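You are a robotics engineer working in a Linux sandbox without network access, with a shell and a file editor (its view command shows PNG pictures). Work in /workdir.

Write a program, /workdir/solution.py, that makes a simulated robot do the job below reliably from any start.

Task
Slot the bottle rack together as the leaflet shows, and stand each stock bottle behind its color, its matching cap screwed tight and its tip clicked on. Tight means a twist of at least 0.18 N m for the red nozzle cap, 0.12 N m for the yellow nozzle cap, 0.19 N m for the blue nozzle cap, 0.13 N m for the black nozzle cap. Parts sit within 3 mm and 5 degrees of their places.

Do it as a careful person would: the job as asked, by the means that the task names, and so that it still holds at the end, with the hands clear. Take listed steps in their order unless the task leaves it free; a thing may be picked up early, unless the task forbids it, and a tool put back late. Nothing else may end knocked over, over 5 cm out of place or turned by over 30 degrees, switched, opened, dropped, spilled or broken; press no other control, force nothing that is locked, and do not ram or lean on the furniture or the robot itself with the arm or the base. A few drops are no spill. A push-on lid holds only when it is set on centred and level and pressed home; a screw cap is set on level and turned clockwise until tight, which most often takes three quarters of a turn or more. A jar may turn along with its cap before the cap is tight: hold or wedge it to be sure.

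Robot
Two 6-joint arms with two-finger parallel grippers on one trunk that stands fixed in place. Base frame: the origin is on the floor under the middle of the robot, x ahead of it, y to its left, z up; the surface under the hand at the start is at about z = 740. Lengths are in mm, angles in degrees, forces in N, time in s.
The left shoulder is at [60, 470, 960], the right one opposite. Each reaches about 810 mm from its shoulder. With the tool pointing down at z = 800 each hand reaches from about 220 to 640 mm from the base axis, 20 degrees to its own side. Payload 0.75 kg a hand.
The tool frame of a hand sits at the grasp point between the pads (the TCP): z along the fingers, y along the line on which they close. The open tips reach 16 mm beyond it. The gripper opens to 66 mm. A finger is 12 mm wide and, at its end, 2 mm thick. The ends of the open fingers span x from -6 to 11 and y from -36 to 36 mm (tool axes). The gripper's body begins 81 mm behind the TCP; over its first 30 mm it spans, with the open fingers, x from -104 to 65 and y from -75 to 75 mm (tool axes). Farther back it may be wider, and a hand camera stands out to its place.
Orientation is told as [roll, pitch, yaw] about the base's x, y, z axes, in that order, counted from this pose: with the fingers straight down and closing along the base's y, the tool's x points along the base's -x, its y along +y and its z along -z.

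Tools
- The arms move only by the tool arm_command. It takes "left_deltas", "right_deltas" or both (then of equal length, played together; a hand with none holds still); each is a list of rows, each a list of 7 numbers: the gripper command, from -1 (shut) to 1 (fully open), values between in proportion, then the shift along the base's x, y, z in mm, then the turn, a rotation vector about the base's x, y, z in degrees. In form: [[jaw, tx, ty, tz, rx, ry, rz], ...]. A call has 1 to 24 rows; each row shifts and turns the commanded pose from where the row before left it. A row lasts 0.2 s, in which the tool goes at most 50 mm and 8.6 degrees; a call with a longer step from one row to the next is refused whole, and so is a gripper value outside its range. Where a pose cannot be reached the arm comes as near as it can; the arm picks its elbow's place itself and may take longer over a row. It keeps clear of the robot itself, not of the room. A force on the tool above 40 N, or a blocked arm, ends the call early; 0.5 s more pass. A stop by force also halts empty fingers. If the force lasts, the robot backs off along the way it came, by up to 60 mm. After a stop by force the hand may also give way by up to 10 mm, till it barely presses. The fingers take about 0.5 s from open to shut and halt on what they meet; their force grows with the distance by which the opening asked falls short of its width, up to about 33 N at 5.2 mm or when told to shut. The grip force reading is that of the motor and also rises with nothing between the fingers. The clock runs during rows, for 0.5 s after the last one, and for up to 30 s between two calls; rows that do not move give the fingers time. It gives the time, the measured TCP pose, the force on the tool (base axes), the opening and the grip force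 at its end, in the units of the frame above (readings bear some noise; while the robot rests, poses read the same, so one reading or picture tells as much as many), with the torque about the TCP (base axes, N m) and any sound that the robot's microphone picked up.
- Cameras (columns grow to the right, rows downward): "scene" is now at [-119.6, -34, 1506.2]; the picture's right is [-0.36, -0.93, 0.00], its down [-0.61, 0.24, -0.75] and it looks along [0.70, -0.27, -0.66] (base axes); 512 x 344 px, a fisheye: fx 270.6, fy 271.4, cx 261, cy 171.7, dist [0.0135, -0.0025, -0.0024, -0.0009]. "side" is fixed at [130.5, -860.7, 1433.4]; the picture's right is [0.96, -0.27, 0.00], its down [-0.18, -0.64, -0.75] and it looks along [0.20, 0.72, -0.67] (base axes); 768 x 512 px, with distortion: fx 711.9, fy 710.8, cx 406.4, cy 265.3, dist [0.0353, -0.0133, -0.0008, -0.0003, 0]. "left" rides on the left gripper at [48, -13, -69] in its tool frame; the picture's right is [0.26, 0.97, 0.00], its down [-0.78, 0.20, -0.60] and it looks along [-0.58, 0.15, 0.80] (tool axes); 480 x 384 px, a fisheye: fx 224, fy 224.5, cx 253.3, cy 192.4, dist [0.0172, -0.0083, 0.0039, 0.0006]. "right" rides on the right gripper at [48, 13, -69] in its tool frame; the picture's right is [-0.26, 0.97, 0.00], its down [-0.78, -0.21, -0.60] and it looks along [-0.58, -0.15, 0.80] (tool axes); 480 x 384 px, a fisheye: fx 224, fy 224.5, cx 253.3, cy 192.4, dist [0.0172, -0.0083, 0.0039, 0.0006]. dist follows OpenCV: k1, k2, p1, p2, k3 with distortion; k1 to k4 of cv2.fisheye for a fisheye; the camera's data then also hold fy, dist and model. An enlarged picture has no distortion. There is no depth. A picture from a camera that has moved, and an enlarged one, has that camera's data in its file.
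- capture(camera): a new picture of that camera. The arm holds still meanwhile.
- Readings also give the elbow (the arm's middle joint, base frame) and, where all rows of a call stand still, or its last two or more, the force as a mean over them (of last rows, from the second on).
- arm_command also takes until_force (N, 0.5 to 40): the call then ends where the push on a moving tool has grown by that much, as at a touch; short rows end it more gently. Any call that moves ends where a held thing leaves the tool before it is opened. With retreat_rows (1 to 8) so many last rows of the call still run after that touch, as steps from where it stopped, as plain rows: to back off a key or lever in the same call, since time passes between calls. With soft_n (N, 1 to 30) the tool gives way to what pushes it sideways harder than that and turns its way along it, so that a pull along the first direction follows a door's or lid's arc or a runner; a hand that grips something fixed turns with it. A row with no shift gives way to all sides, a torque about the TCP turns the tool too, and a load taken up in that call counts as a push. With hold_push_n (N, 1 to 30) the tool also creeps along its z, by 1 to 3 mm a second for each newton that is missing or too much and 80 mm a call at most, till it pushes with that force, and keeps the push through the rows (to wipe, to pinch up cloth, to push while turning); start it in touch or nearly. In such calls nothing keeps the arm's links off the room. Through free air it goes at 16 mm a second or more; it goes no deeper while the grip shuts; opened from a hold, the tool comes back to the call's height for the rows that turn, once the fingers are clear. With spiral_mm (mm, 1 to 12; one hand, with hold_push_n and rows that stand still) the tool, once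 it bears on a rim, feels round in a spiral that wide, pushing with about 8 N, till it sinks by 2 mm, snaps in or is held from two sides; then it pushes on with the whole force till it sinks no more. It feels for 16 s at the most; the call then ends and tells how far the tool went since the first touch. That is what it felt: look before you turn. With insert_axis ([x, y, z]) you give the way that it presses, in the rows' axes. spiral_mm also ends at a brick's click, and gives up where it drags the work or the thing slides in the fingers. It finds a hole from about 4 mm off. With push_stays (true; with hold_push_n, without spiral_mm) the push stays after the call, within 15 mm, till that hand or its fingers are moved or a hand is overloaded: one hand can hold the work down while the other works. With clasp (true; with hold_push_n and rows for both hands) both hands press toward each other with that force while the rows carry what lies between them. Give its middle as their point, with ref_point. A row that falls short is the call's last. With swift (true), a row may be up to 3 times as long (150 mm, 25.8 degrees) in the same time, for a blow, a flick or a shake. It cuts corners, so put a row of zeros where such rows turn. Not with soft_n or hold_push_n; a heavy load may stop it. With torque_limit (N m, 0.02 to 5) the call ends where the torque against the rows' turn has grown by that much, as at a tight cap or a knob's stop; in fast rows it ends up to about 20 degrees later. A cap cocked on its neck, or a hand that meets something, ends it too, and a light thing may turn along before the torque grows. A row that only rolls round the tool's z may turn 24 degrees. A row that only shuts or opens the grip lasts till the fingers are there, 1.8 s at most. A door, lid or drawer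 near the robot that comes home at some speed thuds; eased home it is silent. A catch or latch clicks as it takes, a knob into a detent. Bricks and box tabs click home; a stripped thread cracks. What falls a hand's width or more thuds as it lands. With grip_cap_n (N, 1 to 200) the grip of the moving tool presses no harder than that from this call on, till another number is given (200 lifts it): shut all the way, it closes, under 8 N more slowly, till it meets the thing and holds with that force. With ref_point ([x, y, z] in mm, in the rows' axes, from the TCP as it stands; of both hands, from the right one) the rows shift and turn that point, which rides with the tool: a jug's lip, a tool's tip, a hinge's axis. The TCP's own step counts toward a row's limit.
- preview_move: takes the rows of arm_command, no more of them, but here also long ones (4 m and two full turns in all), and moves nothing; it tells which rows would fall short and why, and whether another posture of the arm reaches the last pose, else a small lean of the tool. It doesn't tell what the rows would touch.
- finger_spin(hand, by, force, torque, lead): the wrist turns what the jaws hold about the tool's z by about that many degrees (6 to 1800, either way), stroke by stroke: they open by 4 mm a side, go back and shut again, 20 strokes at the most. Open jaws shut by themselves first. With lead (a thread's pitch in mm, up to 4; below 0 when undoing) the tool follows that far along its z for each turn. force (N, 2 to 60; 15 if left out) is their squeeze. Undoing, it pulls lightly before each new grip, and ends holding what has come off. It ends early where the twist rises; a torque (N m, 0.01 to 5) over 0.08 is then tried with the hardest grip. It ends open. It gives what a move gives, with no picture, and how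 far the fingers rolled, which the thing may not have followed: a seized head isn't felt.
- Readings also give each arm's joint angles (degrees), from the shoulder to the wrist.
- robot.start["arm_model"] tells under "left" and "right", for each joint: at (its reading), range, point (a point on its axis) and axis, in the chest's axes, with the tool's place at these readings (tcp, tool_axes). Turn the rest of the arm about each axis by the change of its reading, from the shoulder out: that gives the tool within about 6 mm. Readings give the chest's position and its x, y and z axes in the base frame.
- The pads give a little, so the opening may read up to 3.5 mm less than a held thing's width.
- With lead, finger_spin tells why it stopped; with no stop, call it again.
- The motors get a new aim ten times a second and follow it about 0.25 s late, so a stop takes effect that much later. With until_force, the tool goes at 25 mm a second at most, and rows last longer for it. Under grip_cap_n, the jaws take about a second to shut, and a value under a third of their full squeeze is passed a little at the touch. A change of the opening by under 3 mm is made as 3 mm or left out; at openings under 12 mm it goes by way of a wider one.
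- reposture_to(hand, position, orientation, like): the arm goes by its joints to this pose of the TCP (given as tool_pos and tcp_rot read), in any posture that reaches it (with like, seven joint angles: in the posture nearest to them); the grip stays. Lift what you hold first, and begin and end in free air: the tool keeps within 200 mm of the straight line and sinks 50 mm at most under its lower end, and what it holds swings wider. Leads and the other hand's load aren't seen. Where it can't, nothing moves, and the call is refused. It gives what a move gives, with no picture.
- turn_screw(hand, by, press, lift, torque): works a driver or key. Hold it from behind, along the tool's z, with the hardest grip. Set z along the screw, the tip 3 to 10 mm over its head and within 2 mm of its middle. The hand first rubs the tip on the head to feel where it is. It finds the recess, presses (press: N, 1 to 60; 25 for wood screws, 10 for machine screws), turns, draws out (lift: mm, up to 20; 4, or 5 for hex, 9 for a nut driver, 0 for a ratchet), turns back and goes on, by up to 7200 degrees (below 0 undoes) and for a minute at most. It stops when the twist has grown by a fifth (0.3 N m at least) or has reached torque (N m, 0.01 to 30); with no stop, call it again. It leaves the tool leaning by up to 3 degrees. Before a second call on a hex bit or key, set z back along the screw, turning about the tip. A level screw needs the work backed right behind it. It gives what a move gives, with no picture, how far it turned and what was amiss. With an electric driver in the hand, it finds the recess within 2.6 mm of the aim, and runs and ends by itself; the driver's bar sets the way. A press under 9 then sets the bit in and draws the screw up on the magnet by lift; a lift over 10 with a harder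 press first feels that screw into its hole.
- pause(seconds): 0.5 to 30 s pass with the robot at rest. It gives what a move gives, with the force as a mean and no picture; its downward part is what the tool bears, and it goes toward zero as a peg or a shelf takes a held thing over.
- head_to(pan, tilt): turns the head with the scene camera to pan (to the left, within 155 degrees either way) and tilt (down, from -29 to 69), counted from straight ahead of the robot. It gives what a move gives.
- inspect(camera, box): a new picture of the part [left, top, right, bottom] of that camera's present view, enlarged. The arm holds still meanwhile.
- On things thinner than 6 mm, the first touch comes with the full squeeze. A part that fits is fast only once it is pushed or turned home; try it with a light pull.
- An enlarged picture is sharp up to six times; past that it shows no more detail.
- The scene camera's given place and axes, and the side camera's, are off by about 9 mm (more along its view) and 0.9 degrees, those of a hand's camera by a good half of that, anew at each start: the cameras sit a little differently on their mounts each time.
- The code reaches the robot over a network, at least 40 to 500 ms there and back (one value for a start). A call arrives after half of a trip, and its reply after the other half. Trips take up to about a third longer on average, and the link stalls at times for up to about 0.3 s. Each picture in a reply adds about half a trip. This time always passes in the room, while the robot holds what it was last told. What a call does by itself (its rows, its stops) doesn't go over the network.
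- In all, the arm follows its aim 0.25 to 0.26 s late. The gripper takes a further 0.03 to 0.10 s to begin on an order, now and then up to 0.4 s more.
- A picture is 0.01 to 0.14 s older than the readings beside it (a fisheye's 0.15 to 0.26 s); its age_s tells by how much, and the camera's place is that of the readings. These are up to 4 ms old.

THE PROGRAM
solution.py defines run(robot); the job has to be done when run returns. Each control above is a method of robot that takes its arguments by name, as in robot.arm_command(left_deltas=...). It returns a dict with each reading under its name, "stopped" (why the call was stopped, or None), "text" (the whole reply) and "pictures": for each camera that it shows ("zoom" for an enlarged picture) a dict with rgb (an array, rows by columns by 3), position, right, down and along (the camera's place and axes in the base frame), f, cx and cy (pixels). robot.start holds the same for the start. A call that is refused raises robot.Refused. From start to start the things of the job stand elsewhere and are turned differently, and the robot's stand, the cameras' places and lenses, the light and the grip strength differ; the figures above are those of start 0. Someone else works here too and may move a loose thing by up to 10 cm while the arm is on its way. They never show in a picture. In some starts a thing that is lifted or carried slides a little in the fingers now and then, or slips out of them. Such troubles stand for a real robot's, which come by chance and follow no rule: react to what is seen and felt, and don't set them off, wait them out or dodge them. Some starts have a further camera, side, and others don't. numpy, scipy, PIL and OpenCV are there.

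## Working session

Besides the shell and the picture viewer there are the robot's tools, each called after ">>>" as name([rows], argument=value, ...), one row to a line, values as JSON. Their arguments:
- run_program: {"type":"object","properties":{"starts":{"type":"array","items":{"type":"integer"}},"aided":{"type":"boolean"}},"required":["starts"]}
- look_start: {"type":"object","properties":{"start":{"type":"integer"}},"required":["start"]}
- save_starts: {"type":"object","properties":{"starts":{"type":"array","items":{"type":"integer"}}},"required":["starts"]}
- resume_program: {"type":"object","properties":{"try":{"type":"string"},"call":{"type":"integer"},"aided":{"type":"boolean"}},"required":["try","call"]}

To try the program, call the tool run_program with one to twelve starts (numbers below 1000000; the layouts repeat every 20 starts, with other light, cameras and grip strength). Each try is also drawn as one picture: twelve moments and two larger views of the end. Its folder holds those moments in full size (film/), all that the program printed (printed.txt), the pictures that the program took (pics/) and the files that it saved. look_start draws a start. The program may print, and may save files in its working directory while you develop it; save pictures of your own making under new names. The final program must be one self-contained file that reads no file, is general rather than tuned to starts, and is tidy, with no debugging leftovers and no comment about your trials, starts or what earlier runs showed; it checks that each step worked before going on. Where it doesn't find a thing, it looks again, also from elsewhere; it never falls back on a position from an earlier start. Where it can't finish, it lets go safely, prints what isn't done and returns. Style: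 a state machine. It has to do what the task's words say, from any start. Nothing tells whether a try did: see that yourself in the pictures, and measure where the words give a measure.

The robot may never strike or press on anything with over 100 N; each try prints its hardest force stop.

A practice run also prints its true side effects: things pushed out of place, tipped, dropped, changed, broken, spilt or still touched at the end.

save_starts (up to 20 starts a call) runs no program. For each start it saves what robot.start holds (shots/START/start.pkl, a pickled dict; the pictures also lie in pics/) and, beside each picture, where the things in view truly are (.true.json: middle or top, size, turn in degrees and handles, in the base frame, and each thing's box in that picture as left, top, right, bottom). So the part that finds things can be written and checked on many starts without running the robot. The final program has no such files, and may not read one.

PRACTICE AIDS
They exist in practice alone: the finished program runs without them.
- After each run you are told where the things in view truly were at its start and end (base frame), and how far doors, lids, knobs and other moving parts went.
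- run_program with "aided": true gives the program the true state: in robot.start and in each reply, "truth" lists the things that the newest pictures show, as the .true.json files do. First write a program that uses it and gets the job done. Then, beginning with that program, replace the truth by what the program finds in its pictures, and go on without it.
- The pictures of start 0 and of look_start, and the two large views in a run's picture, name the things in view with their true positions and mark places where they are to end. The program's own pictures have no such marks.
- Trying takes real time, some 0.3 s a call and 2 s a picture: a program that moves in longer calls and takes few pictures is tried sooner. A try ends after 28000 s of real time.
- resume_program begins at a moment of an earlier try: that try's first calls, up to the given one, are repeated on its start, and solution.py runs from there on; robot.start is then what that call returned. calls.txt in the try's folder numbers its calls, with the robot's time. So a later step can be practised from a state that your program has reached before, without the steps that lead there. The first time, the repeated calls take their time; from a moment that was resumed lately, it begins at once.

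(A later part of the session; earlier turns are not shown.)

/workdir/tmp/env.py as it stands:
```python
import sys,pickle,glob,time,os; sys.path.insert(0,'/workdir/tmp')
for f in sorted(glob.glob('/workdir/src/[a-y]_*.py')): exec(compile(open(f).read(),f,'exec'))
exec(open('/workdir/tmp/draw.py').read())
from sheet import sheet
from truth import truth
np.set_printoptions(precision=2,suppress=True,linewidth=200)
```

```bash
cd /workdir && cat src/e_world.py src/d_arm.py
```

```text
# ---------------------------------------------------------------- what stands where

TABLE_TOP, MAT_TOP = 740.0, 748.0
TABLE_MIDDLE = vec(380, 0, TABLE_TOP)
PLANAR = [0, 1, 5]
CAMERA_SLACK = np.diag(vec(0.5, 0.5, 0.5, 0.15, 0.15, 0.15) ** 2)


def levelled(T, before):
    """The pose T with the height and tilt that the thing had before."""
    change = T[:3, :3] @ before[:3, :3].T
    return pose((T[0, 3], T[1, 3], before[2, 3]), rot_z(heading(change[:, 0])) @ before[:3, :3])


def covariance(spread, R=np.eye(3), lever=np.zeros(3)):
    """The covariance, in the base axes, of a pose that shifts along and turns about the axes R,
    which meet `lever` away from it."""
    axes = block_diag(R, R)
    axes[:3, 3:] = np.radians(np.cross(R.T, lever)).T
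    return axes @ np.diag(np.square(spread)) @ axes.T


class Thing:
    """A part of the job. It rests by itself at `own`, or sits on a host at `seat`. `shunned` is
    a line along which the fingers failed to close on it."""

    def __init__(self, kind, colour, shape):
        self.kind, self.colour, self.shape = kind, colour, shape
        self.name = f"{colour} {kind}" if colour else kind
        self.round = isinstance(shape, Turned)
        self.own = self.resting = self.host = self.seat = self.last_seen = self.shunned = None
        self.riders, self.decoys, self.fast = [], [], False

    @property
    def T(self):
        return self.own if self.host is None else self.host.T @ self.seat

    @property
    def middle(self):
        return apply(self.T, self.shape.middle)

    @property
    def stands(self):
        return self.T[2, 2] > 0.9

    @property
    def known(self):
        return self.host.known if self.host else self.own is not None

    @property
    def lineage(self):
        """What carries it, from the table up, and itself."""
        return (self.host.lineage if self.host else []) + [self]

    def put(self, T):
        if self.host is None:
            self.own = T
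        else:
            self.seat = inv(self.host.T) @ T

    def rest(self, T):
        self.forget()
        self.own = self.resting = T

    def mount(self, host, seat):
        self.forget()
        self.host, self.seat = host, seat
        host.riders.append(self)

    def fasten(self, seat):
        """Takes it to sit on that seat for good; a bottle keeps its play in the cell."""
        self.fast, self.resting = True, seat
        self.calm()

    def calm(self):
        """Drops what a picture cannot have told: a thing that rests is level, and one that is fast is on its seat."""
        if self.host is None:
            self.own = levelled(self.own, self.resting)
        elif self.fast:
            self.seat = levelled(self.seat, self.resting) if self.kind == "bottle" else self.resting

    def forget(self):
        if self.known:
            self.last_seen = self.middle
        if self.host is not None:
            self.host.riders.remove(self)
        self.own, self.host, self.shunned, self.fast = None, None, None, False

    def lookalikes(self):
        """Poses that are easily taken for the present one."""
        if self.host is None and (self.kind == "divider" or self.round and not self.stands):
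            return [nudged(self.T, vec(0, 0, 0, 0, 0, 180), self.middle)]
        return []

    def parts(self, without=()):
        """Its shape and those of all that it carries."""
        return [(self.shape, np.eye(4))] + [(shape, rider.seat @ place) for rider in self.riders if rider not in without
                                            for shape, place in rider.parts(without)]

    def rests(self):
        """The ways in which it can rest on a level top, with its middle over the origin; standing first."""
        ways = [np.eye(3)] + ([rot_y(90)] if self.round else [] if self.kind == "base" else [rot_x(90), rot_x(-90)])
        return [pose(np.r_[-(R @ self.shape.middle)[:2], -round((self.shape.points @ R[2]).min() - 0.2) if k else 0], R)
                for k, R in enumerate(ways)]


class Table:
    """A map of the bare table top and of the leaflet behind the work, made from a view from the head."""

    CELL, LOW, HIGH = 3.0, vec(150, -600), vec(820, 780)

    def __init__(self, view, camera, things):
        xs, ys = (np.arange(self.LOW[k], self.HIGH[k], self.CELL) for k in (0, 1))
        grid = np.dstack([*np.meshgrid(xs, ys, indexing="ij"), np.full((len(xs), len(ys)), TABLE_TOP)])
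        uv = view.project(apply(inv(camera), grid))
        looks = view.sample(cv2.GaussianBlur(view.features, (0, 0), 1.2), uv)
        base = next(thing for thing in things if thing.kind == "base")
        covered = view.sample(hidden_by(view, camera, [Body(base.shape, base.T)], 4).astype(np.float32), uv)[..., 0]
        reach = base.shape.gap(apply(inv(base.T), grid.reshape(-1, 3))).reshape(uv.shape[:2])
        under = ((cv2.dilate(covered, np.ones((5, 5))) > 0) & (reach < 60)) | (reach < 18)
        miss = looks - np.median(looks[~under & (reach < 70)], axis=0)
        change = cv2.morphologyEx(looks, cv2.MORPH_GRADIENT, np.ones((3, 3))).max(-1)
        even = change < max(0.075, 2.5 * np.median(change[~under & (reach < 70)]))
        bare = even & (np.hypot(miss[..., 0], miss[..., 1]) < 0.09) & (miss[..., 2] > -0.55) & view.shows(uv)
        bare = cv2.morphologyEx((bare | under).astype(np.uint8), cv2.MORPH_OPEN, np.ones((7, 7)))
        _, labels = cv2.connectedComponents(bare, connectivity=4)
        bare = (labels == np.bincount(labels[reach < 10]).argmax()).astype(np.uint8)
        self.bare = cv2.dilate(cv2.morphologyEx(bare, cv2.MORPH_CLOSE, np.ones((9, 9))), np.ones((3, 3))) > 0
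        self.space = self.CELL * (cv2.distanceTransform(np.pad(self.bare, 1).astype(np.uint8), cv2.DIST_L2, 5)[1:-1, 1:-1] - 0.5)
        last = median_filter(xs[-1 - self.bare[::-1].argmax(0)] * self.bare.any(0), 9)
        foot = np.flatnonzero((last > base.T[0, 3] + 30) & (np.abs(np.roll(last, 6) - np.roll(last, -6)) < 24))
        self.far = np.full(len(ys), self.HIGH[0])
        if len(foot):
            nearest = foot[np.abs(ys[:, None] - ys[foot]).argmin(1)]
            self.far = np.where(np.abs(ys - ys[nearest]) < 150, last[nearest], self.far)
        for thing in things:
            beside = np.abs(ys - thing.middle[1]) < 40
            self.far[beside] = np.maximum(self.far[beside], thing.middle[0] + 35)

    def index(self, points):
        cell = np.rint((np.asarray(points)[..., :2] - self.LOW) / self.CELL).astype(int)
        return tuple(np.moveaxis(np.clip(cell, 0, np.array(self.bare.shape) - 1), -1, 0))

    def room(self, points):
        """How far the bare top reaches around the points."""
        return self.space[self.index(points)]

    def floor(self, points):
        return np.where(self.bare[self.index(points)], TABLE_TOP, MAT_TOP)

    def before_leaflet(self, points):
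        far = self.far[self.index(points)[1]]
        return np.where(far < self.HIGH[0] - 20, far + 0.25 * (points[..., 2] - TABLE_TOP) - points[..., 0], 1e3)


def spots_around(centre, reach, thing):
    """A grid of places for a thing's middle; `reach` is a radius or half the sides of a box."""
    step = spot_stride(thing.shape)
    half = np.ones(2) * reach
    offsets = np.dstack(np.meshgrid(*[np.arange(-h, h + step, step) for h in half])).reshape(-1, 2)
    if np.isscalar(reach):
        offsets = offsets[np.linalg.norm(offsets, axis=1) <= reach]
    return np.asarray(centre[:2]) + offsets


def find(view, camera, thing, spots, others, rests=None, count=1, hidden=None):
    """The best poses for the thing on the spots, each with a verdict from 0 to 1."""
    hidden = hidden_by(view, camera, others) if hidden is None else hidden
    found = []
    for rest in rests or thing.rests():
        for T in candidates(view, camera, thing.shape, rest, spots, hidden, 2 * count + 4):
            body = Body(thing.shape, T, vec(6, 6, 0.5, 0.3, 0.3, 8))
            refine([view], camera, [body] + others, None, (8, 5, 3, 2.5))
            points, materials, weights = stencil(thing.shape, body.T, camera[:3, 3])
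            uv = view.project(apply(inv(camera), points))
            open_to_view = view.shows(uv, 0) & (view.sample(hidden.astype(np.float32), uv[None]).ravel() < 0.5)
            inside = open_to_view & (weights > 0)
            colour = view.odds_at(uv[open_to_view], materials[open_to_view]) @ weights[open_to_view] / max(weights[inside].sum(), 0.5)
            if body.seen >= 8:
                found.append((math.sqrt(max(colour, 0) * body.agreement * body.seen / (body.seen + 3)), levelled(body.T, T)))
    best = []
    for verdict, T in sorted(found, key=lambda item: -item[0]):
        if all(np.linalg.norm(apply(T, thing.shape.middle) - apply(U, thing.shape.middle)) > 25 for _, U in best):
            best.append((verdict, T))
    return best[:count]


def in_sight(view, camera, T, shape, farthest=1500.0):
    local = apply(inv(camera) @ T, shape.middle)
    distance = np.linalg.norm(local)
    slack = 0.6 * shape.radius * view.focal[0] / max(distance, 1.0)
    return local[2] > -shape.radius and distance < farthest and bool(view.shows(view.project(local), -slack))


def matched(bodies):
    return sum(body.seen * (body.agreement - 0.4) for body in bodies if body.spread is not None)


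class Survey:
    """A Kalman filter over the errors of arms and head and the places of the untouched things."""

    def __init__(self, eyes, things):
        self.blocks, spreads = {}, []
        for owner in eyes + things:
            spread = owner.doubt if owner in eyes else vec(30, 30, 6)
            self.blocks[owner] = np.arange(len(spread)) + sum(map(len, spreads))
            spreads.append(spread)
        self.P = np.diag(np.concatenate(spreads) ** 2)

    def correct(self, H, S, offset, posterior):
        gain = self.P @ H.T @ np.linalg.inv(S)
        step = gain @ offset
        self.P = self.P - gain @ (S - posterior) @ gain.T
        for owner, block in self.blocks.items():
            if isinstance(owner, Thing):
                owner.own = pose(owner.own[:3, 3] + (*step[block][:2], 0), rot_z(step[block][2]) @ owner.own[:3, :3])
            else:
                owner.error = owner.error + step[block]

    def seat_camera(self, arm, view):
        """Finds how the camera sits on the hand, from the outline of the open fingers."""
        block, expected = self.blocks[arm][11:], arm.eye()
        H = np.eye(len(self.P))[block]
        S = H @ self.P @ H.T + 1e-3 * np.eye(6)
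        fingers = Body(fingers_shape(round(arm.read("opening"), 1)), np.eye(4), np.full(6, 0.01))
        step, _ = search(view, expected, patches(view, expected, [fingers], [0]), expected[:3, 3], S, rounds=6)
        camera = inv(nudged(np.eye(4), step, expected[:3, 3])) @ expected
        camera, posterior = refine([view], camera, [fingers], S, (6, 3, 2), [expected, np.eye(4)], noise=1.5)
        if fingers.agreement < 0.5:
            return False
        self.correct(H, S, deviation(camera, expected), posterior[:6, :6])
        return True

    def absorb(self, eye, view, things, farthest=1500.0):
        """Takes in one picture. Returns the things that it confirmed."""
        expected = eye.camera(view)
        around = [thing for thing in things if in_sight(view, expected, thing.T, thing.shape)]
        marks = [thing for thing in around if thing in self.blocks and in_sight(view, expected, thing.T, thing.shape, farthest)]
        lever = np.stack([deviation(eye.camera(view, eye.error + 0.01 * e), expected) / 0.01 for e in np.eye(len(eye.error))], 1)
        starts = [expected]
        while marks:
            H = np.zeros((6 * len(marks) + 6, len(self.P)))
            H[:6, self.blocks[eye]] = lever
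            for slot, thing in enumerate(marks, 1):
                H[6 * slot + np.array(PLANAR), self.blocks[thing]] = 1
            S = H @ self.P @ H.T + block_diag(CAMERA_SLACK, *[covariance(footing_spread(0.3, 0.2))] * len(marks))

            def scene(camera):
                bodies = [Body(thing.shape, thing.T, np.ones(6) if thing in marks else None) for thing in marks + [t for t in around if t not in marks]]
                if isinstance(eye, Arm):
                    bodies.append(eye.fingers())
                    bodies[-1].T = camera @ inv(expected) @ bodies[-1].T
                return bodies

            if len(starts) == 1:
                spread = S[:6, :6] + np.diag([S[6, 6], S[7, 7], 1, 0, 0, 0]).clip(0, 150)
                step, _ = search(view, expected, patches(view, expected, scene(expected), range(len(marks))), expected[:3, 3], spread, rounds=7)
                starts.append(inv(nudged(np.eye(4), step, expected[:3, 3])) @ expected)
            fits = []
            for start in starts:
                bodies = scene(start)
                fits.append((bodies, *refine([view], start, bodies, S, (10, 6, 4, 2.5), [expected] + [t.T for t in marks], noise=2.0)))
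            bodies, camera, posterior = max(fits, key=lambda fit: matched(fit[0]))
            good = [thing for thing, body in zip(marks, bodies) if body.seen >= 8 and body.agreement > 0.6]
            if len(good) == len(marks):
                offset = np.concatenate([deviation(camera, expected)] + [deviation(b.T, t.T) for t, b in zip(marks, bodies)])
                if offset @ np.linalg.solve(S, offset) > 60 + 8 * len(marks):
                    return []
                self.correct(H, S, offset, posterior)
                return marks
            marks, starts = good, [camera, expected]
        return []


def footing_spread(shift, twist):
    """How far a standing thing may be from where it is thought to be."""
    return vec(shift, shift, 0.5, 0.3, 0.3, twist)


# ---------------------------------------------------------------- arms

FULL_OPENING = 66.0
ROW_MM, ROW_DEG, ROLL_DEG, ROWS = 49.0, 8.5, 20.0, 24
GIVE = vec(0.0, 0.19, 0.23, 0.0, 0.9, 0.0)
# What the readings may be off by: six joint offsets, shift and tilt of the shoulder, the camera's seat.
ARM_DOUBT = vec(0.8, 0.7, 0.6, 2.5, 1.5, 2.5, 3, 3, 4, 0.5, 0.5, 4, 4, 4.5, 0.4, 0.4, 0.4)


def jaw_for(opening):
    return float(np.clip(2 * opening / FULL_OPENING - 1, -1, 1))


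class Trouble(Exception):
    """A step did not work out; the state machine decides what to do next."""


class Lost(Trouble):
    """A thing is not where it was thought to be."""

    def __init__(self, thing, how="is not where it was"):
        super().__init__(f"the {thing.name} {how}")
        self.thing = thing


class Awkward(Trouble):
    """The thing in the hand has to be put down and taken anew."""


class Link:
    """The robot's controls, with the newest readings and the sounds heard."""

    def __init__(self, robot):
        self.robot, self.reading, self.sounds = robot, robot.start, []

    def call(self, control, **arguments):
        try:
            reply = getattr(self.robot, control)(**arguments)
        except self.robot.Refused as refusal:
            raise Trouble(f"{control} was refused: {refusal}")
        if "left_tool_pos" in reply:
            self.reading = reply
        self.sounds.append(str(reply.get("heard") or ""))
        heard(self, control, reply)  # dev
        return reply

    def heard(self, *words):
        return any(word in sound for sound in self.sounds for word in words)


class Arm:
    """One arm. Poses are true ones: the readings corrected by `error`, which the cameras calibrate."""

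    def __init__(self, link, name):
        start = link.robot.start
        self.link, self.name = link, name
        self.chain = Chain(start["arm_model"][name], vec(*start["chest position"]))
        self.mount = inv(read_pose(start, name)) @ View(start["pictures"][name]).T
        self.cast = colour_cast(start["pictures"][name])
        self.error, self.doubt = np.zeros(len(ARM_DOUBT)), ARM_DOUBT
        self.jaw, self.width = 1.0, 0.0
        self.held = self.grip = self.first_grip = None
        self.drift, self.way = np.zeros(6), np.zeros(6)
        self.aim, self.goal = self.lead(self.q), self.q

    @property
    def q(self):
        joints = read_joints(self.link.reading, self.name)
        exact = self.chain.solve(read_pose(self.link.reading, self.name), joints)
        return exact if exact is not None and np.abs(exact - joints).max() < 2 else joints

    def read(self, what):
        return self.link.reading[f"{self.name}_{what}"]

    def footing(self, error):
        return nudged(np.eye(4), np.r_[error[6:11], 0], self.chain.shoulder)

    def tool(self, q=None, error=None):
        error = self.error if error is None else error
        return self.footing(error) @ self.chain.forward((self.q if q is None else q) + error[:6])

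    def eye(self, error=None):
        """The camera in the tool's frame."""
        return nudged(self.mount, (self.error if error is None else error)[11:], self.mount[:3, 3])

    def camera(self, view, error=None):
        return self.tool(error=error) @ self.eye(error)

    def solve(self, T, near=None):
        q = self.chain.solve(inv(self.footing(self.error)) @ T, near)
        return None if q is None else q - self.error[:6]

    def lead(self, q, way=0.0):
        """The aim that brings the soft joints, moving that way, to the angles q against their sag and friction."""
        elbow, wrist, _ = self.chain.frames(q)
        reach, fore = (np.linalg.norm((wrist - joint)[:2]) / 1000 for joint in (self.chain.shoulder, elbow))
        return q + self.drift + vec(0, -2.45 * reach, -2.27 * fore, 0, 0, 0) + way * vec(0.2, 1.56 * reach, 0.41, 0.08, 0.1, 0.27)

    def strain(self, q, slack=0.0):
        """A cost that grows toward the joints' limits, a stretched elbow and a straight wrist."""
        if q is None:
            return math.inf
        bend = q[2] - self.chain.crook
        if min(bend - 16, 160 - q[2], 66 - q[1], 135 - abs(q[3]), abs(q[4]) - 14, q[4] + 100, 120 - q[4], 165 - abs(q[5])) < -slack:
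            return math.inf
        return (0.5 * (max(0, 42 - bend) + max(0, q[2] - 140) + max(0, 35 - abs(q[4])) + max(0, q[4] - 108))
                + 0.08 * abs(q[3]) + 0.02 * abs(q[5]))

    def rows(self, aims):
        rows = []
        for first, last in zip([self.aim] + aims, aims):
            only_rolls = np.abs(last - first)[:5].max() < 1e-6
            n = int(np.abs(last - first).max() / (ROLL_DEG if only_rolls else ROW_DEG)) + 1
            while True:
                poses = [self.chain.forward(first + (last - first) * k / n) for k in range(n + 1)]
                steps = np.array([deviation(b, a) for a, b in zip(poses, poses[1:])])
                if only_rolls or (np.linalg.norm(steps.reshape(-1, 2, 3), axis=2) < (ROW_MM, ROW_DEG)).all():
                    break
                n += 1
            rows += [[float(self.jaw), *step] for step in steps.tolist()]
        return rows

    def send(self, aims, **options):
        """Plays the joint aims."""
        rows = self.rows(aims)
        calls = math.ceil(len(rows) / ROWS)
        for k in range(calls):
            part = rows[k * len(rows) // calls:(k + 1) * len(rows) // calls]
            stopped = self.link.call("arm_command", **{self.name + "_deltas": part}, **options)["stopped"]
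            if stopped:
                self.aim, self.goal, self.way = self.q, self.q, np.zeros(6)
                raise Trouble(f"the {self.name} arm was stopped: {stopped}")
        self.aim = aims[-1]

    def follow(self, path, touching=False, **options):
        """Goes through the joint angles of the path, leading each joint by its sag and friction."""
        aims, aim, last, way = [], self.aim, self.goal if touching else self.q, self.way
        for q in path:
            moves = np.abs(q - last) > 0.03
            way = np.where(moves, np.sign(q - last), way)
            aim = np.where(moves, self.lead(q, way), aim)
            last = np.where(moves, q, last)
            aims.append(aim)
        before = self.q
        old = self.aim  # dev
        self.send(aims, **options)
        moved(self, before, old, aims, path, way, touching)  # dev
        self.way, self.goal = way, last
        if not touching:
            driven = np.abs(last - before) > 0.03
            self.drift = self.drift + 0.25 * driven * np.clip(last - self.q, -1, 1)

    def line(self, start, end, near, pace=40.0):
        """Joint angles along a straight line, in steps of at most `pace`; None where the arm can't."""
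        swing = rotvec(end[:3, :3] @ start[:3, :3].T)
        ahead = [unit(T[:3, 1] * (1, 1, 0) + 1e-9) for T in (start, end)]
        short = wrap(heading(ahead[1]) - heading(ahead[0])) if np.linalg.norm(swing) > 30 else 0.0
        for about_z in (short, short - math.copysign(360, short)):
            tilt = rotvec(rot_z(-about_z) @ end[:3, :3] @ start[:3, :3].T)
            shift = end[:3, 3] - start[:3, 3]
            n = int(max(np.linalg.norm(shift) / pace, (abs(about_z) + np.linalg.norm(tilt)) / 8.0)) + 1
            path, q = [], near
            for share in np.arange(1, n + 1) / n:
                T = pose(start[:3, 3] + shift * share, rot_z(about_z * share) @ turn(tilt * share) @ start[:3, :3])
                before, q = q, self.solve(T, q)
                if q is None or np.abs(q - before).max() > 40 or abs(q[5]) > 173:
                    break
                path.append(q)
            else:
                return path
        return None

    def route(self, poses, pace=40.0, near=None):
        near = self.q if near is None else near
        path, start = [], self.tool(near)
        for end in poses:
            leg = self.line(start, end, near, pace)
            if leg is None:
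                return None
            path, start, near = path + leg, end, leg[-1]
        return path

    def move(self, *poses, pace=40.0, touching=False, **options):
        """Straight lines through the poses; in touch with something, from the last goal on."""
        path = self.route(poses, pace, self.goal if touching else None)
        if path is None:
            raise Trouble(f"the {self.name} arm can't get to {poses[-1][:3, 3].round()}")
        self.follow(path + path[-1:], touching, **options)

    def bearing(self, q, force):
        """The aim with which the tool, held up at q, bears straight down with that force."""
        torque = np.degrees(self.chain.jacobian(q)[2]) * -force / 1000
        way = np.where(np.abs(GIVE * torque) > 0.1, np.sign(torque), self.way)
        return self.lead(q, way) + GIVE * torque

    def relax(self):
        """Stops pressing on whatever the tool touches."""
        self.send([self.lead(self.q)] * 2)
        self.goal, self.way = self.q, np.zeros(6)

    def settle(self, T, within=0.5, point=(0, 0, 0), tries=6):
        """Corrects until `point` of the tool is that near its place, seen from above. Returns the miss."""
        lags = 0
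        for attempt in range(tries + 1):
            now = self.tool()
            miss = apply(T, point) - apply(now, point)
            lags = lags + 1 if miss[2] < -3 else 0
            if lags == 4:
                raise Trouble(f"the {self.name} hand is held up by something")
            twist = rotvec(T[:3, :3] @ now[:3, :3].T)
            if attempt == tries or (np.hypot(*miss[:2]) < within and abs(miss[2]) < 1 + 2 * within
                                    and np.abs(twist).max() < 0.3 + within):
                return miss
            J = self.chain.jacobian(self.q)
            J[:3] += np.radians(np.cross(J[3:].T, now[:3, :3] @ vec(*point))).T
            weight = vec(1, 1, 0.3, 0.6, 0.6, 1.0)
            stiff = vec(1.5, 2.0, 1.5, 0.3, 0.3, 0.3) * (np.linalg.norm(miss) < 2.5)
            A = np.vstack([J * weight[:, None], np.diag(stiff)])
            step = np.linalg.lstsq(A, np.r_[np.r_[miss, twist] * weight, np.zeros(6)], rcond=None)[0]
            self.follow([self.q + step])

    def set_opening(self, opening, **options):
        self.jaw = jaw_for(opening)
        self.send([self.aim], **options)

    def repost(self, T, like=None):
        """Goes to T by the joints, which also tells exactly where the arm aims."""
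        self.drift = np.zeros(6)
        aim = self.lead(self.solve(T, like))
        target = self.chain.forward(aim)
        self.link.call("reposture_to", hand=self.name, position=target[:3, 3].tolist(),
                       orientation=pose_angles(target).tolist(), like=np.insert(aim, 2, 0.0).tolist())
        self.aim, self.goal, self.way = aim, self.q, np.zeros(6)

    @property
    def grips(self):
        """Whether the shut fingers are as far apart as what they should hold is wide."""
        return -4 < self.read("opening") - self.width < 2

    @property
    def load(self):
        """The pose of the thing in the hand."""
        return self.tool() @ self.grip

    def picture(self):
        return View(self.link.call("capture", camera=self.name)["pictures"][self.name], self.cast)

    def fingers(self):
        return Body(fingers_shape(round(max(self.read("opening"), 0.5)), 1.0), self.tool(), rides=True)


class Head:
    """The scene camera."""

    def __init__(self, link):
        self.link, self.cast = link, colour_cast(link.robot.start["pictures"]["scene"])
        self.error, self.doubt = np.zeros(6), vec(6, 6, 10, 0.7, 0.7, 0.7)

    def camera(self, view, error=None):
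        return view.T @ nudged(np.eye(4), self.error if error is None else error, np.zeros(3))

    def panorama(self, low, high, tilt=52.0, focal=850.0, tile=(170, 114)):
        """Enlarged pictures of the table between two corners, joined into one view."""
        self.link.call("head_to", pan=5.0, tilt=tilt)
        whole = View(self.link.call("capture", camera="scene")["pictures"]["scene"])
        corners = np.array([(x, y, z) for x in np.linspace(low[0], high[0], 5) for y in np.linspace(low[1], high[1], 5)
                            for z in (TABLE_TOP, TABLE_TOP + 120)])
        local = apply(inv(whole.T), corners)
        uv = np.clip(whole.project(local), 0, (whole.width, whole.height))
        flat = local[:, :2] / local[:, 2:] * focal
        origin, size = flat.min(0), np.ptp(flat, axis=0).astype(int)
        rays = np.dstack([*np.meshgrid(*[(origin[k] + np.arange(size[k])) / focal for k in (0, 1)]), np.ones(size[::-1])])
        rgb, depth = np.zeros((*size[::-1], 3), np.uint8), np.zeros(size[::-1], np.float32)
        counts = np.ceil(np.ptp(uv, axis=0) / (0.9 * np.array(tile))).astype(int)
        for cell in np.ndindex(*counts):
            middle = uv.min(0) + np.ptp(uv, axis=0) * (np.array(cell) + 0.5) / counts
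            corner = np.clip(middle - np.array(tile) / 2, 0, vec(whole.width, whole.height) - tile).astype(int)
            part = self.link.call("inspect", camera="scene", box=[*corner.tolist(), *(corner + tile).tolist()])
            part = View(part["pictures"]["zoom"])
            at = part.project(rays @ (whole.T[:3, :3].T @ part.T[:3, :3])).astype(np.float32)
            inside = np.minimum(at, (part.width - 1, part.height - 1) - at).min(-1)
            tones, usual = cv2.remap(part.rgb, at[..., 0], at[..., 1], cv2.INTER_CUBIC), whole.sample(whole.tones, whole.project(rays[::4, ::4]))
            fair = (inside[::4, ::4] > 0) & (np.maximum(usual.max(-1), tones[::4, ::4].max(-1)) < 240) & (usual.min(-1) > 40)
            gain = np.median(usual[fair].sum(-1) / (tones[::4, ::4][fair].sum(-1) + 1)) if fair.sum() > 100 else 1.0
            rgb[inside > depth] = np.minimum(tones[inside > depth] * gain, 255)
            depth = np.maximum(depth, inside)
        right, down, along = whole.T[:3, :3].T
        return View({"rgb": rgb, "position": whole.T[:3, 3], "right": right, "down": down, "along": along,
                     "f": focal, "cx": -origin[0], "cy": -origin[1]}, self.cast)
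```

```bash
cd /workdir && cat src/b_shapes.py && cat exp/dev.py && cat tmp/st.py tmp/lg.sh
```

```text
# ---------------------------------------------------------------- solid models

PINE, WALNUT, RED, YELLOW, BLUE, BLACK, WHITE, TABLE, OPEN, SHEEN, MOTLEY = range(11)
COLORS = {"red": RED, "yellow": YELLOW, "blue": BLUE, "black": BLACK}


class Faceted:
    """A union of convex pieces, with the straight edges that a camera can follow. `blocks` are boxes
    that enclose it; `labels` are (left, right, bottom, top, material) on its face toward -y."""

    def __init__(self, material, pieces, edges, blocks=(), labels=(), step=2.0):
        self.material, self.blocks, self.labels = material, np.array(blocks, float), labels
        width = max(len(piece) for piece in pieces)
        self.planes = np.array([list(piece) + [piece[0]] * (width - len(piece)) for piece in pieces], np.float32)
        points, tangents = [], []
        for a, b in edges:
            a, b = vec(*a), vec(*b)
            n = max(1, int(np.linalg.norm(b - a) / step))
            points += [a + (b - a) * (i + 0.5) / n for i in range(n)]
            tangents += [(b - a) / n] * n
        self.points, self.tangents = np.array(points), np.array(tangents)
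        corners = np.array(edges, float).reshape(-1, 3)
        self.middle = (corners.min(0) + corners.max(0)) / 2
        self.radius = np.linalg.norm(corners - self.middle, axis=1).max() + 2

    def outline(self, eye):
        return self.points, self.tangents

    def cast(self, eye, rays):
        """Distance to the first hit, and its material and normal."""
        normals = self.planes[..., :3]
        slope = (rays.astype(np.float32) @ normals.reshape(-1, 3).T).reshape(len(rays), *normals.shape[:2])
        slope[np.abs(slope) < 1e-7] = 1e-7
        t = (self.planes[..., 3] - normals @ eye).astype(np.float32) / slope
        entries = np.where(slope < 0, t, -np.inf)
        enter = entries.max(2)
        leave = np.where(slope > 0, t, np.inf).min(2)
        enter = np.where((enter < leave) & (enter > 0), enter, np.inf)
        rows, piece = np.arange(len(rays)), enter.argmin(1)
        depth, normal = enter[rows, piece], normals[piece, entries[rows, piece].argmax(1)]
        material = np.full(len(rays), self.material)
        x, _, z = (eye + rays * np.minimum(depth, 1e4)[:, None]).T
        for left, right, bottom, top, paint in self.labels:
            material[(normal[:, 1] < -0.9) & (left < x) & (x < right) & (bottom < z) & (z < top)] = paint
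        if self.labels:
            material[(normal[:, 1] < -0.9) & (rays[:, 1] < 0.3)] = SHEEN
        return depth, material, normal

    def gap(self, points):
        """How far the points lie outside."""
        return box_gap(np.maximum(self.blocks[:, :1] - points, points - self.blocks[:, 1:]))


def box_gap(excess):
    return (np.linalg.norm(np.maximum(excess, 0), axis=-1) + np.minimum(excess.max(-1), 0)).min(0)


def box_planes(low, high):
    return [(*(-np.eye(3)[k]), -low[k]) for k in range(3)] + [(*np.eye(3)[k], high[k]) for k in range(3)]


def notched_plate(half, y, z, top=(), bottom=(), bevel=0.25):
    """Pieces and edges of a plate along x; each notch is (middle, width, depth)."""
    notches = sorted([(*n, True) for n in top] + [(*n, False) for n in bottom])
    pieces, start = [], -half
    for middle, width, depth, on_top in notches:
        pieces.append(box_planes((start, y[0], z[0]), (middle - width / 2, y[1], z[1])))
        low, high = (z[0], z[1] - depth) if on_top else (z[0] + depth, z[1])
        pieces.append(box_planes((middle - width / 2 - 1, y[0], low), (middle + width / 2 + 1, y[1], high)))
        start = middle + width / 2
    pieces.append(box_planes((start, y[0], z[0]), (half, y[1], z[1])))
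    end, z0, z1 = half - bevel, z[0] + bevel, z[1] - bevel
    ring = [(-end, z0)]
    for middle, width, depth in sorted(bottom):
        w = width / 2 + bevel
        ring += [(middle - w, z0), (middle - w, z0 + depth), (middle + w, z0 + depth), (middle + w, z0)]
    ring += [(end, z0), (end, z1)]
    for middle, width, depth in sorted(top, reverse=True):
        w = width / 2 + bevel
        ring += [(middle + w, z1), (middle + w, z1 - depth), (middle - w, z1 - depth), (middle - w, z1)]
    ring.append((-end, z1))
    faces = (y[0] + bevel, y[1] - bevel)
    edges = [((a[0], face, a[1]), (b[0], face, b[1])) for a, b in zip(ring, ring[1:] + ring[:1]) for face in faces]
    edges += [((x, faces[0], h), (x, faces[1], h)) for x, h in ring]
    return pieces, edges


class Turned:
    """A body of revolution about z. Each profile row is radius, height, the material up to
    the next row, and whether the circle there shows as an edge. `drums` (radius, top) enclose it."""

    def __init__(self, material, profile, drums, step=1.0):
        self.material, self.drums, self.step = material, np.array(drums, float), step
        table = np.array(profile, float)
        self.r0, self.z0, self.r1, self.z1 = table[:-1, 0], table[:-1, 1], table[1:, 0], table[1:, 1]
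        self.materials = table[:-1, 2].astype(int)
        self.middle = vec(0, 0, (table[:, 1].min() + table[:, 1].max()) / 2)
        self.radius = np.hypot(table[:, 0], table[:, 1] - self.middle[2]).max() + 2
        points, tangents, faces, drawn = [], [], [], []
        for k, (r, z, _, shows) in enumerate(profile[1:-1], 1):
            a = np.arange(0, 2 * math.pi, step / r)
            outward = np.c_[np.cos(a), np.sin(a), np.zeros(len(a))]
            points.append(r * outward + z * UP)
            tangents.append(np.cross(UP, outward) * step)
            faces.append([(self.z1[j] - self.z0[j]) * outward - (self.r1[j] - self.r0[j]) * UP for j in (k - 1, k)])
            drawn += [bool(shows)] * len(a)
        self.points, self.tangents, self.faces, self.drawn = np.vstack(points), np.vstack(tangents), np.hstack(faces), np.array(drawn)

    def outline(self, eye):
        use = self.drawn | ((self.faces * (eye - self.points)).sum(-1).prod(0) < 0)
        points, tangents = [self.points[use]], [self.tangents[use]]
        bearing, distance = math.atan2(eye[1], eye[0]), math.hypot(eye[0], eye[1]) + 1e-9
        for r0, z0, r1, z1 in zip(self.r0, self.z0, self.r1, self.z1):
            if z1 - z0 < 0.5:
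                continue
            grazing = (r0 + (r1 - r0) * (eye[2] - z0) / (z1 - z0)) / distance
            if abs(grazing) < 1:
                n = max(1, int(math.hypot(r1 - r0, z1 - z0) / self.step))
                for a in (bearing - math.acos(grazing), bearing + math.acos(grazing)):
                    low, high = vec(r0 * math.cos(a), r0 * math.sin(a), z0), vec(r1 * math.cos(a), r1 * math.sin(a), z1)
                    points.append(low + np.outer((np.arange(n) + 0.5) / n, high - low))
                    tangents.append(np.tile((high - low) / n, (n, 1)))
        return np.vstack(points), np.vstack(tangents)

    def cast(self, eye, rays):
        dr, dz = self.r1 - self.r0, self.z1 - self.z0
        dz = np.where(np.abs(dz) < 0.01, 0.01, dz)
        k = dr / dz
        base, rate = self.r0 + k * (eye[2] - self.z0), rays[:, 2:] * k
        a = (rays[:, :2] ** 2).sum(1)[:, None] - rate ** 2
        b = (rays[:, :2] @ eye[:2])[:, None] - rate * base
        square = b * b - a * (eye[:2] @ eye[:2] - base ** 2)
        root = np.sqrt(np.maximum(square, 0))
        t = np.stack([-b - root, -b + root]) / np.where(np.abs(a) < 1e-12, 1e-12, a)
        share = (eye[2] + t * rays[:, 2:] - self.z0) / dz
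        t = np.where((square > 0) & (share >= 0) & (share <= 1) & (t > 0), t, np.inf).min(0)
        part = t.argmin(1)
        t = t[np.arange(len(rays)), part]
        outward = eye[:2] + rays[:, :2] * np.where(np.isfinite(t), t, 0)[:, None]
        outward /= np.linalg.norm(outward, axis=1, keepdims=True) + 1e-9
        normal = np.c_[outward * dz[part, None], -dr[part]] / np.hypot(dr, dz)[part, None]
        return t, self.materials[part], normal

    def gap(self, points):
        height = np.maximum(points[:, 2] - self.drums[:, 1:], -points[:, 2])
        return box_gap(np.dstack([np.hypot(points[:, 0], points[:, 1]) - self.drums[:, :1], height]))


def hull_planes(points):
    return [(*row[:3], -row[3]) for row in np.unique(ConvexHull(points).equations.round(5), axis=0)]


@functools.lru_cache(maxsize=64)
def fingers_shape(opening, margin=0.0):
    """Both fingers in the tool's frame, fattened outward by `margin`."""
    pieces, edges = [], []
    for side in (-1, 1):
        def section(back):
            inner = opening / 2 - 0.2 + 0.09 * back
            outer = inner + 1.15 + 0.303 * back
            near, far = 8.93 + 0.216 * back, -1.0 - 0.343 * back
            return [(x, side * y, FINGER_END - back) for x, y in ((near, inner), (far, inner), (far, outer), (near, outer))]

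        end = section(0)
        knuckle = [(x, side * (opening / 2 + y), z) for y in (4.5, 27)
                   for x, z in ((18, -27), (30, -41), (33.5, -48), (30, -56), (24, -80), (-24, -80), (-24, -45))]
        for corners in (end + section(66), knuckle):
            pieces.append([(*p[:3], p[3] + (margin if p[1] * side > -0.9 else 0)) for p in hull_planes(corners)])
        edges += [(end[0], end[1]), (end[3], section(30)[3]), (end[1], section(52)[1])]
    shape = Faceted(BLACK, pieces, edges, step=1.0)
    shape.middle, shape.radius = vec(0, 0, -30), 200.0
    return shape


@functools.lru_cache(maxsize=64)
def hand_beads(opening):
    """Balls (x, y, z, radius) that fill the fingers, the gripper's body and the camera, in the tool's frame."""
    beads = []
    for back in (1, 6, 11, 17, 24, 32, 41, 51, 62):
        r = 0.6 + 0.15 * back
        across = np.linspace(-1 - 0.343 * back + r, 8.9 + 0.216 * back - r, 3)
        beads += [(x, side * (opening / 2 + 0.09 * back + r), FINGER_END - back, r) for x in across for side in (-1, 1)]
    knuckles = ((8, -34), (22, -48), (0, -52), (-14, -54), (16, -68), (-14, -70))
    beads += [(x, side * (opening / 2 + 16), z, 12) for x, z in knuckles for side in (-1, 1)]
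    beads += [(x, y, -88, 13) for x in (-14, 14) for y in np.linspace(-64, 64, 8)]
    beads += [(x, y, z, 16) for x, z in ((-52, -122), (-74, -118), (-95, -114)) for y in (-10, 10)]
    beads += [(x, 0, z, 14) for x, z in ((-35, -97), (-60, -97), (-90, -95))]
    beads += [(54, y, -77, 13) for y in (-15, 0, 15)]
    return np.array(beads + [(0, 0, z, 40) for z in (-120, -160, -200)], float)


FINGER_END, FINGER_MIDDLE = 16.0, 4.0
PITCH, SLOT, HALF_SPAN = 57.0, 6.8, 28.5
FLOOR_TOP, GROOVE_FLOOR, RACK_TOP = 12.0, 9.0, 62.0
STATIONS = [PITCH * k for k in range(-2, 3)]
CELLS = {name: PITCH * (k - 1.5) for k, name in enumerate(COLORS)}
DIVIDER_HEIGHT, RAIL_HEIGHT, BOTTLE_HEIGHT, CAP_HEIGHT, TIP_HEIGHT = 53.0, 50.0, 106.0, 33.5, 18.7


def rack_base_shape():
    floor = notched_plate(132, (-48, 48), (0, FLOOR_TOP), top=[(x, SLOT, FLOOR_TOP - GROOVE_FLOOR) for x in STATIONS])
    wall = notched_plate(132, (HALF_SPAN - 3, HALF_SPAN + 3), (FLOOR_TOP, RACK_TOP), top=[(x, SLOT, 25.7) for x in STATIONS])
    blocks = [((-132, -48, 0), (132, 48, FLOOR_TOP)), ((-132, HALF_SPAN - 3, 0), (132, HALF_SPAN + 3, RACK_TOP))]
    return Faceted(PINE, floor[0] + wall[0], floor[1] + wall[1], blocks)


def divider_shape():
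    pieces, edges = notched_plate(44, (-3, 3), (0, DIVIDER_HEIGHT), [(-HALF_SPAN, SLOT, 28)], [(HALF_SPAN, SLOT, 28.3)])
    return Faceted(WALNUT, pieces, edges, [((-44, -3, 0), (44, 3, DIVIDER_HEIGHT))], step=1.0)


def rail_shape():
    pieces, edges = notched_plate(132, (-3, 3), (0, RAIL_HEIGHT), bottom=[(x, SLOT, 24.5) for x in STATIONS])
    labels = [(-114, 114, 26.5, 47.5, WHITE)]
    for name, x in CELLS.items():
        labels += [(x - 25.5, x + 25.5, 28.5, 45.3, COLORS[name]), (x - 14.8, x + 14.8, 6, 20, COLORS[name])]
    for left, right, bottom, top, _ in labels[1:]:
        ring = [(left, -3, bottom), (right, -3, bottom), (right, -3, top), (left, -3, top)]
        edges += zip(ring, ring[1:] + ring[:1])
    return Faceted(PINE, pieces, edges, [((-132, -3, 0), (132, 3, RAIL_HEIGHT))], labels, step=1.5)


def bottle_shape(c):
    return Turned(c, [(0, 0, WHITE, 0), (21.5, 0, WHITE, 0), (23.4, 2, WHITE, 0), (23.4, 14, c, 1), (23.4, 79, WHITE, 1),
                      (23.4, 84, WHITE, 0), (21.8, 87.5, WHITE, 0), (13, 93, WHITE, 0), (13, BOTTLE_HEIGHT, WHITE, 0),
                      (11.8, BOTTLE_HEIGHT, MOTLEY, 1), (11.8, 92, MOTLEY, 0), (0, 92, MOTLEY, 0)], [(23.4, 85), (20.5, 89), (13, BOTTLE_HEIGHT)])


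def cap_shape(c):
    return Turned(c, [(0, 0, c, 0), (16.2, 0, c, 1), (16.2, 13, c, 1), (7.2, 13, c, 0), (4.6, 18.5, c, 0), (3, 18.5, c, 0),
                      (3, 27, c, 0), (1.7, CAP_HEIGHT, c, 1), (0, CAP_HEIGHT, c, 0)],
                  [(16.3, 13), (7, 18.5), (3, CAP_HEIGHT)], step=0.6)


def tip_shape(c):
    return Turned(c, [(0, 0, c, 0), (6.25, 0, c, 1), (6.25, 15, c, 0), (5.6, 17, c, 0), (4.2, TIP_HEIGHT - 0.2, c, 1),
                      (0, TIP_HEIGHT, c, 0)], [(6.25, TIP_HEIGHT)], step=0.5)


BASE, DIVIDER, RAIL = rack_base_shape(), divider_shape(), rail_shape()
BOTTLE = {name: bottle_shape(c) for name, c in COLORS.items()}
CAP = {name: cap_shape(c) for name, c in COLORS.items()}
TIP = {name: tip_shape(c) for name, c in COLORS.items()}


import pickle, time, io, base64, zlib, traceback
np.set_printoptions(precision=2, suppress=True, linewidth=220)
DEV = dict(calls=0, n=0, clock=0, log=None, resume=None, stop=None, sounds=[])
def note(*a):
    if DEV['log'] is None: DEV['log'] = open('log.txt', 'w')
    print('[%d %.0f]' % (DEV['calls'], DEV['clock']), *a, file=DEV['log'], flush=True)
def heard(link, control, reply):
    DEV['calls'] += 1; DEV['clock'] = reply.get('clock', DEV['clock'])
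    DEV['truth'] = reply.get('truth') or DEV.get('truth')
    extra = {k: v for k, v in reply.items() if not k.startswith(('left', 'right', 'chest', 'head', 'clock', 'text', 'pictures', 'truth', 'stops so far')) and v}
    if extra: note('   REPLY', control, extra)
    lines = [l for l in reply.get('text', '').split('\n') if any(w in l.lower() for w in ('click', 'thud', 'crack', 'sound', 'heard', 'short'))]
    if lines: note('   TEXT', lines)
def dev_overlay(view, camera, bodies, k=2):
    im = cv2.resize(view.rgb[:, :, ::-1], None, fx=k, fy=k, interpolation=cv2.INTER_CUBIC)
    for i, b in enumerate(bodies):
        if b.spread is None: continue
        e = visible_edges(view, camera, bodies, i)
        if not len(e['local']): continue
        uv = view.project(apply(inv(camera) @ b.T, e['local']))
        sc, pl = edge_evidence(view, uv, e, 3); ok = ((sc > 0.1) & (abs(pl) < 1.5)).any(1)
        for (u, v), o in zip((uv + .5) * k - .5, ok): cv2.circle(im, (int(round(u)), int(round(v))), 1, (0, 255, 0) if o else (255, 0, 255), -1)
    return im
def seen(scene, arm, view, best, expected, chain, fits):
    camera, bodies, free, slid = best
    s = ' | '.join('%s %.2f/%d %s' % (t.name, b.agreement, b.seen, deviation(expected @ inv(camera) @ b.T, t.T).round(1)) for t, b in zip(chain, free))
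    if arm.held: s += ' | HELD %.2f/%d %s' % (free[-1].agreement, free[-1].seen, deviation(arm.eye() @ inv(camera) @ free[-1].T, arm.first_grip).round(1)) + ' SLID' * slid
    note('  look', s, [round(matched(f[2])) for f in fits])
    cv2.imwrite('o%04d.jpg' % DEV['calls'], dev_overlay(view, camera, bodies), [cv2.IMWRITE_JPEG_QUALITY, 85])
def truths():
    t = DEV.get('truth') or []
    return t.get('things', t) if isinstance(t, dict) else t
def compare(scene, arm, chain):
    """held thing's middle relative to the host: estimate minus truth, in the rack's axes"""
    if not (truths() and arm.held and chain): return
    def true(thing, at):
        c = [vec(*x['centre']) for x in truths() if x.get('centre') and thing.kind in x['name'].split() and (not thing.colour or thing.colour in x['name'])]
        c = [p for p in c if np.linalg.norm(p - at) < 25]
        return min(c, key=lambda p: np.linalg.norm(p - at)) if c else None
    a, b = apply(arm.load, arm.held.shape.middle), chain[-1].middle
    A, B = true(arm.held, a), true(chain[-1], b)
    if A is not None and B is not None:
        first = apply(arm.tool() @ arm.first_grip, arm.held.shape.middle)
        note('  BIAS', arm.held.kind, (((a - b) - (A - B)) @ scene.base.T[:3, :3]).round(1), (((first - b) - (A - B)) @ scene.base.T[:3, :3]).round(1))
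def audit(job, colour):
    t = {x['name']: x for x in truths()}
    b, r = t.get('bottle rack base'), t.get(colour + ' stock bottle')
    if b and r:
        B = job.scene.base.T; yaw = b['yaw'] + 180 * round(wrap(heading(B[:3, 0]) - b['yaw']) / 180)
        note('  TRUE', colour, ((vec(*r['centre']) - b['centre']) @ rot_z(yaw) - (CELLS[colour], 0, 34)).round(1))
def moved(arm, before, old, aims, path, way, touching):
    with open('moves.pkl', 'ab') as f: pickle.dump((DEV['calls'], arm.name, arm.held and arm.held.kind, touching, before, old, np.array(aims), path[-1], arm.q, arm.drift.copy(), way), f)
def plain(job):
    T = job.scene.things; ix = lambda t: None if t is None else T.index(t)
    things = [dict(own=t.own, resting=t.resting, host=ix(t.host), seat=t.seat, last_seen=t.last_seen, fast=t.fast) for t in T]
    arms = [dict({k: v for k, v in a.__dict__.items() if k not in ('link', 'chain', 'held', 'fitting')}, held=ix(a.held)) for a in job.hands.arms]
    tb = job.scene.table
    return dict(things=things, arms=arms, head=(job.head.error, job.head.cast), table=tb and (np.packbits(tb.bare), tb.bare.shape, tb.far), part=ix(job.part),
                arm=job.arm and job.arm.name, step=job.step and (job.step.title, [ix(p) for p in job.step.parts], ix(job.step.host), job.step.seat),
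                tries=dict(job.tries), doubtful=[ix(t) for t in job.doubtful], calls=DEV['calls'], start=DEV['start'])
def restore(job, d):
    T = job.scene.things; th = lambda i: None if i is None else T[i]
    for t, s in zip(T, d['things']):
        t.__dict__.update(s); t.host = th(s['host'])
        if t.host: t.host.riders.append(t)
    for a, s in zip(job.hands.arms, d['arms']): a.__dict__.update(s); a.held = th(s['held']); a.first_grip = s.get('first_grip', s.get('grip'))
    job.head.error, job.head.cast = d['head']
    if d['table']:
        tb = job.scene.table = Table.__new__(Table); bits, shape, tb.far = d['table']
        tb.bare = np.unpackbits(bits)[:shape[0] * shape[1]].reshape(shape) > 0
        tb.space = tb.CELL * (cv2.distanceTransform(np.pad(tb.bare, 1).astype(np.uint8), cv2.DIST_L2, 5)[1:-1, 1:-1] - 0.5)
    job.part = th(d['part']); job.arm = d['arm'] and getattr(job.hands, d['arm']); job.tries.update(d.get('tries', {'surveyed': 1})); job.doubtful = {T[i] for i in d['doubtful']}
    if d['step']: job.step = Step(d['step'][0], [T[i] for i in d['step'][1]], th(d['step'][2]), pose((0, 0, TIGHT_CAP)) if d['step'][3] is None else d['step'][3])
    DEV['calls'] = d['calls']
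class Enough(Exception): pass
def checkpoint(job, state):
    note('STATE', state.name, job.step.title if job.step and state.name != 'CHOOSE' else '', job.trouble if state.name == 'RECOVER' else '')
    if state.name != 'RECOVER': pickle.dump((state.name, plain(job)), open('state_%04d.pkl' % DEV['calls'], 'wb'))
    if DEV['stop'] and DEV['stop'](job, state): raise Enough
def slim(start):
    out = {k: v for k, v in start.items() if k not in ('truth', 'pictures', 'text')}
    out['pictures'] = {k: dict(p, rgb=p['rgb'][::8, ::8].copy()) for k, p in start['pictures'].items() if k != 'side'}
    return out
def develop(robot):
    state = State.SURVEY
    if DEV['resume']:
        class Proxy:
            def __getattr__(s, k): return getattr(robot, k)
        here = np.r_[robot.start['left_tool_pos'], robot.start['right_tool_pos']]
        name, d = pickle.loads(zlib.decompress(base64.b64decode(DEV['resume'])))
        p = Proxy(); p.start = DEV['start'] = d['start']; job = Job(p); job.link.reading = robot.start; restore(job, d); state = State[name]
    else:
        DEV['start'] = slim(robot.start); job = Job(robot)
    try: experiment(job, state) if 'experiment' in globals() else job.run(state)
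    except Enough: pass
    except Exception: note(traceback.format_exc()); print(traceback.format_exc()[-600:])
    note('END')
exec(open('/workdir/tmp/env.py').read())
exec(open('/workdir/exp/dev.py').read())
def note(*a): print(*a)
def seen(*a): pass
def load_state(path):
    name,d=pickle.load(open(path,'rb'))
    class P: start=d['start']; Refused=KeyError
    job=Job(P); restore(job,d); return job
def picture_of(run,n,cam):
    import json
    f=[g for g in glob.glob('/workdir/runs/%s/pics/*_%s.json'%(run,cam)) if int(os.path.basename(g).split('_')[0])==n][0]
    d=json.load(open(f)); d['rgb']=cv2.imread(f[:-4]+'png')[:,:,::-1]; return d
def run_pictures(run):
    """call number -> picture"""
    import json
    calls=[l.split() for l in open('/workdir/runs/%s/calls.txt'%run)]
    shots=[int(c[0]) for c in calls if c[3] in('capture','inspect')]
    files=sorted([g for g in glob.glob('/workdir/runs/%s/pics/*.json'%run) if not os.path.basename(g).startswith('000') and 'true' not in g],key=lambda g:int(os.path.basename(g).split('_')[0]))
    return dict(zip(shots[-len(files):],files))
def read_picture(f):
    import json
    d=json.load(open(f)); d['rgb']=cv2.imread(f[:-4]+'png')[:,:,::-1]; return d
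def place_arm(job,arm,view,opening=66):
    T=view.T@inv(arm.mount); q=arm.chain.solve(T)
    job.link.reading=dict(job.link.reading); r=job.link.reading
    r[arm.name+'_tool_pos']=T[:3,3]; r[arm.name+'_tcp_rot']=pose_angles(T); r[arm.name+'_joint angles']=np.insert(q,2,0); r[arm.name+'_opening']=opening
#!/bin/bash
# lg.sh run from to [width]
awk -F'[][ ]' -v a=$2 -v b=$3 '$2>=a && $2<=b' /workdir/runs/$1/log.txt | grep -v "REPLY [a-z_]* {.stops so far.: .[^:]*}" | cut -c1-${4:-200}
```

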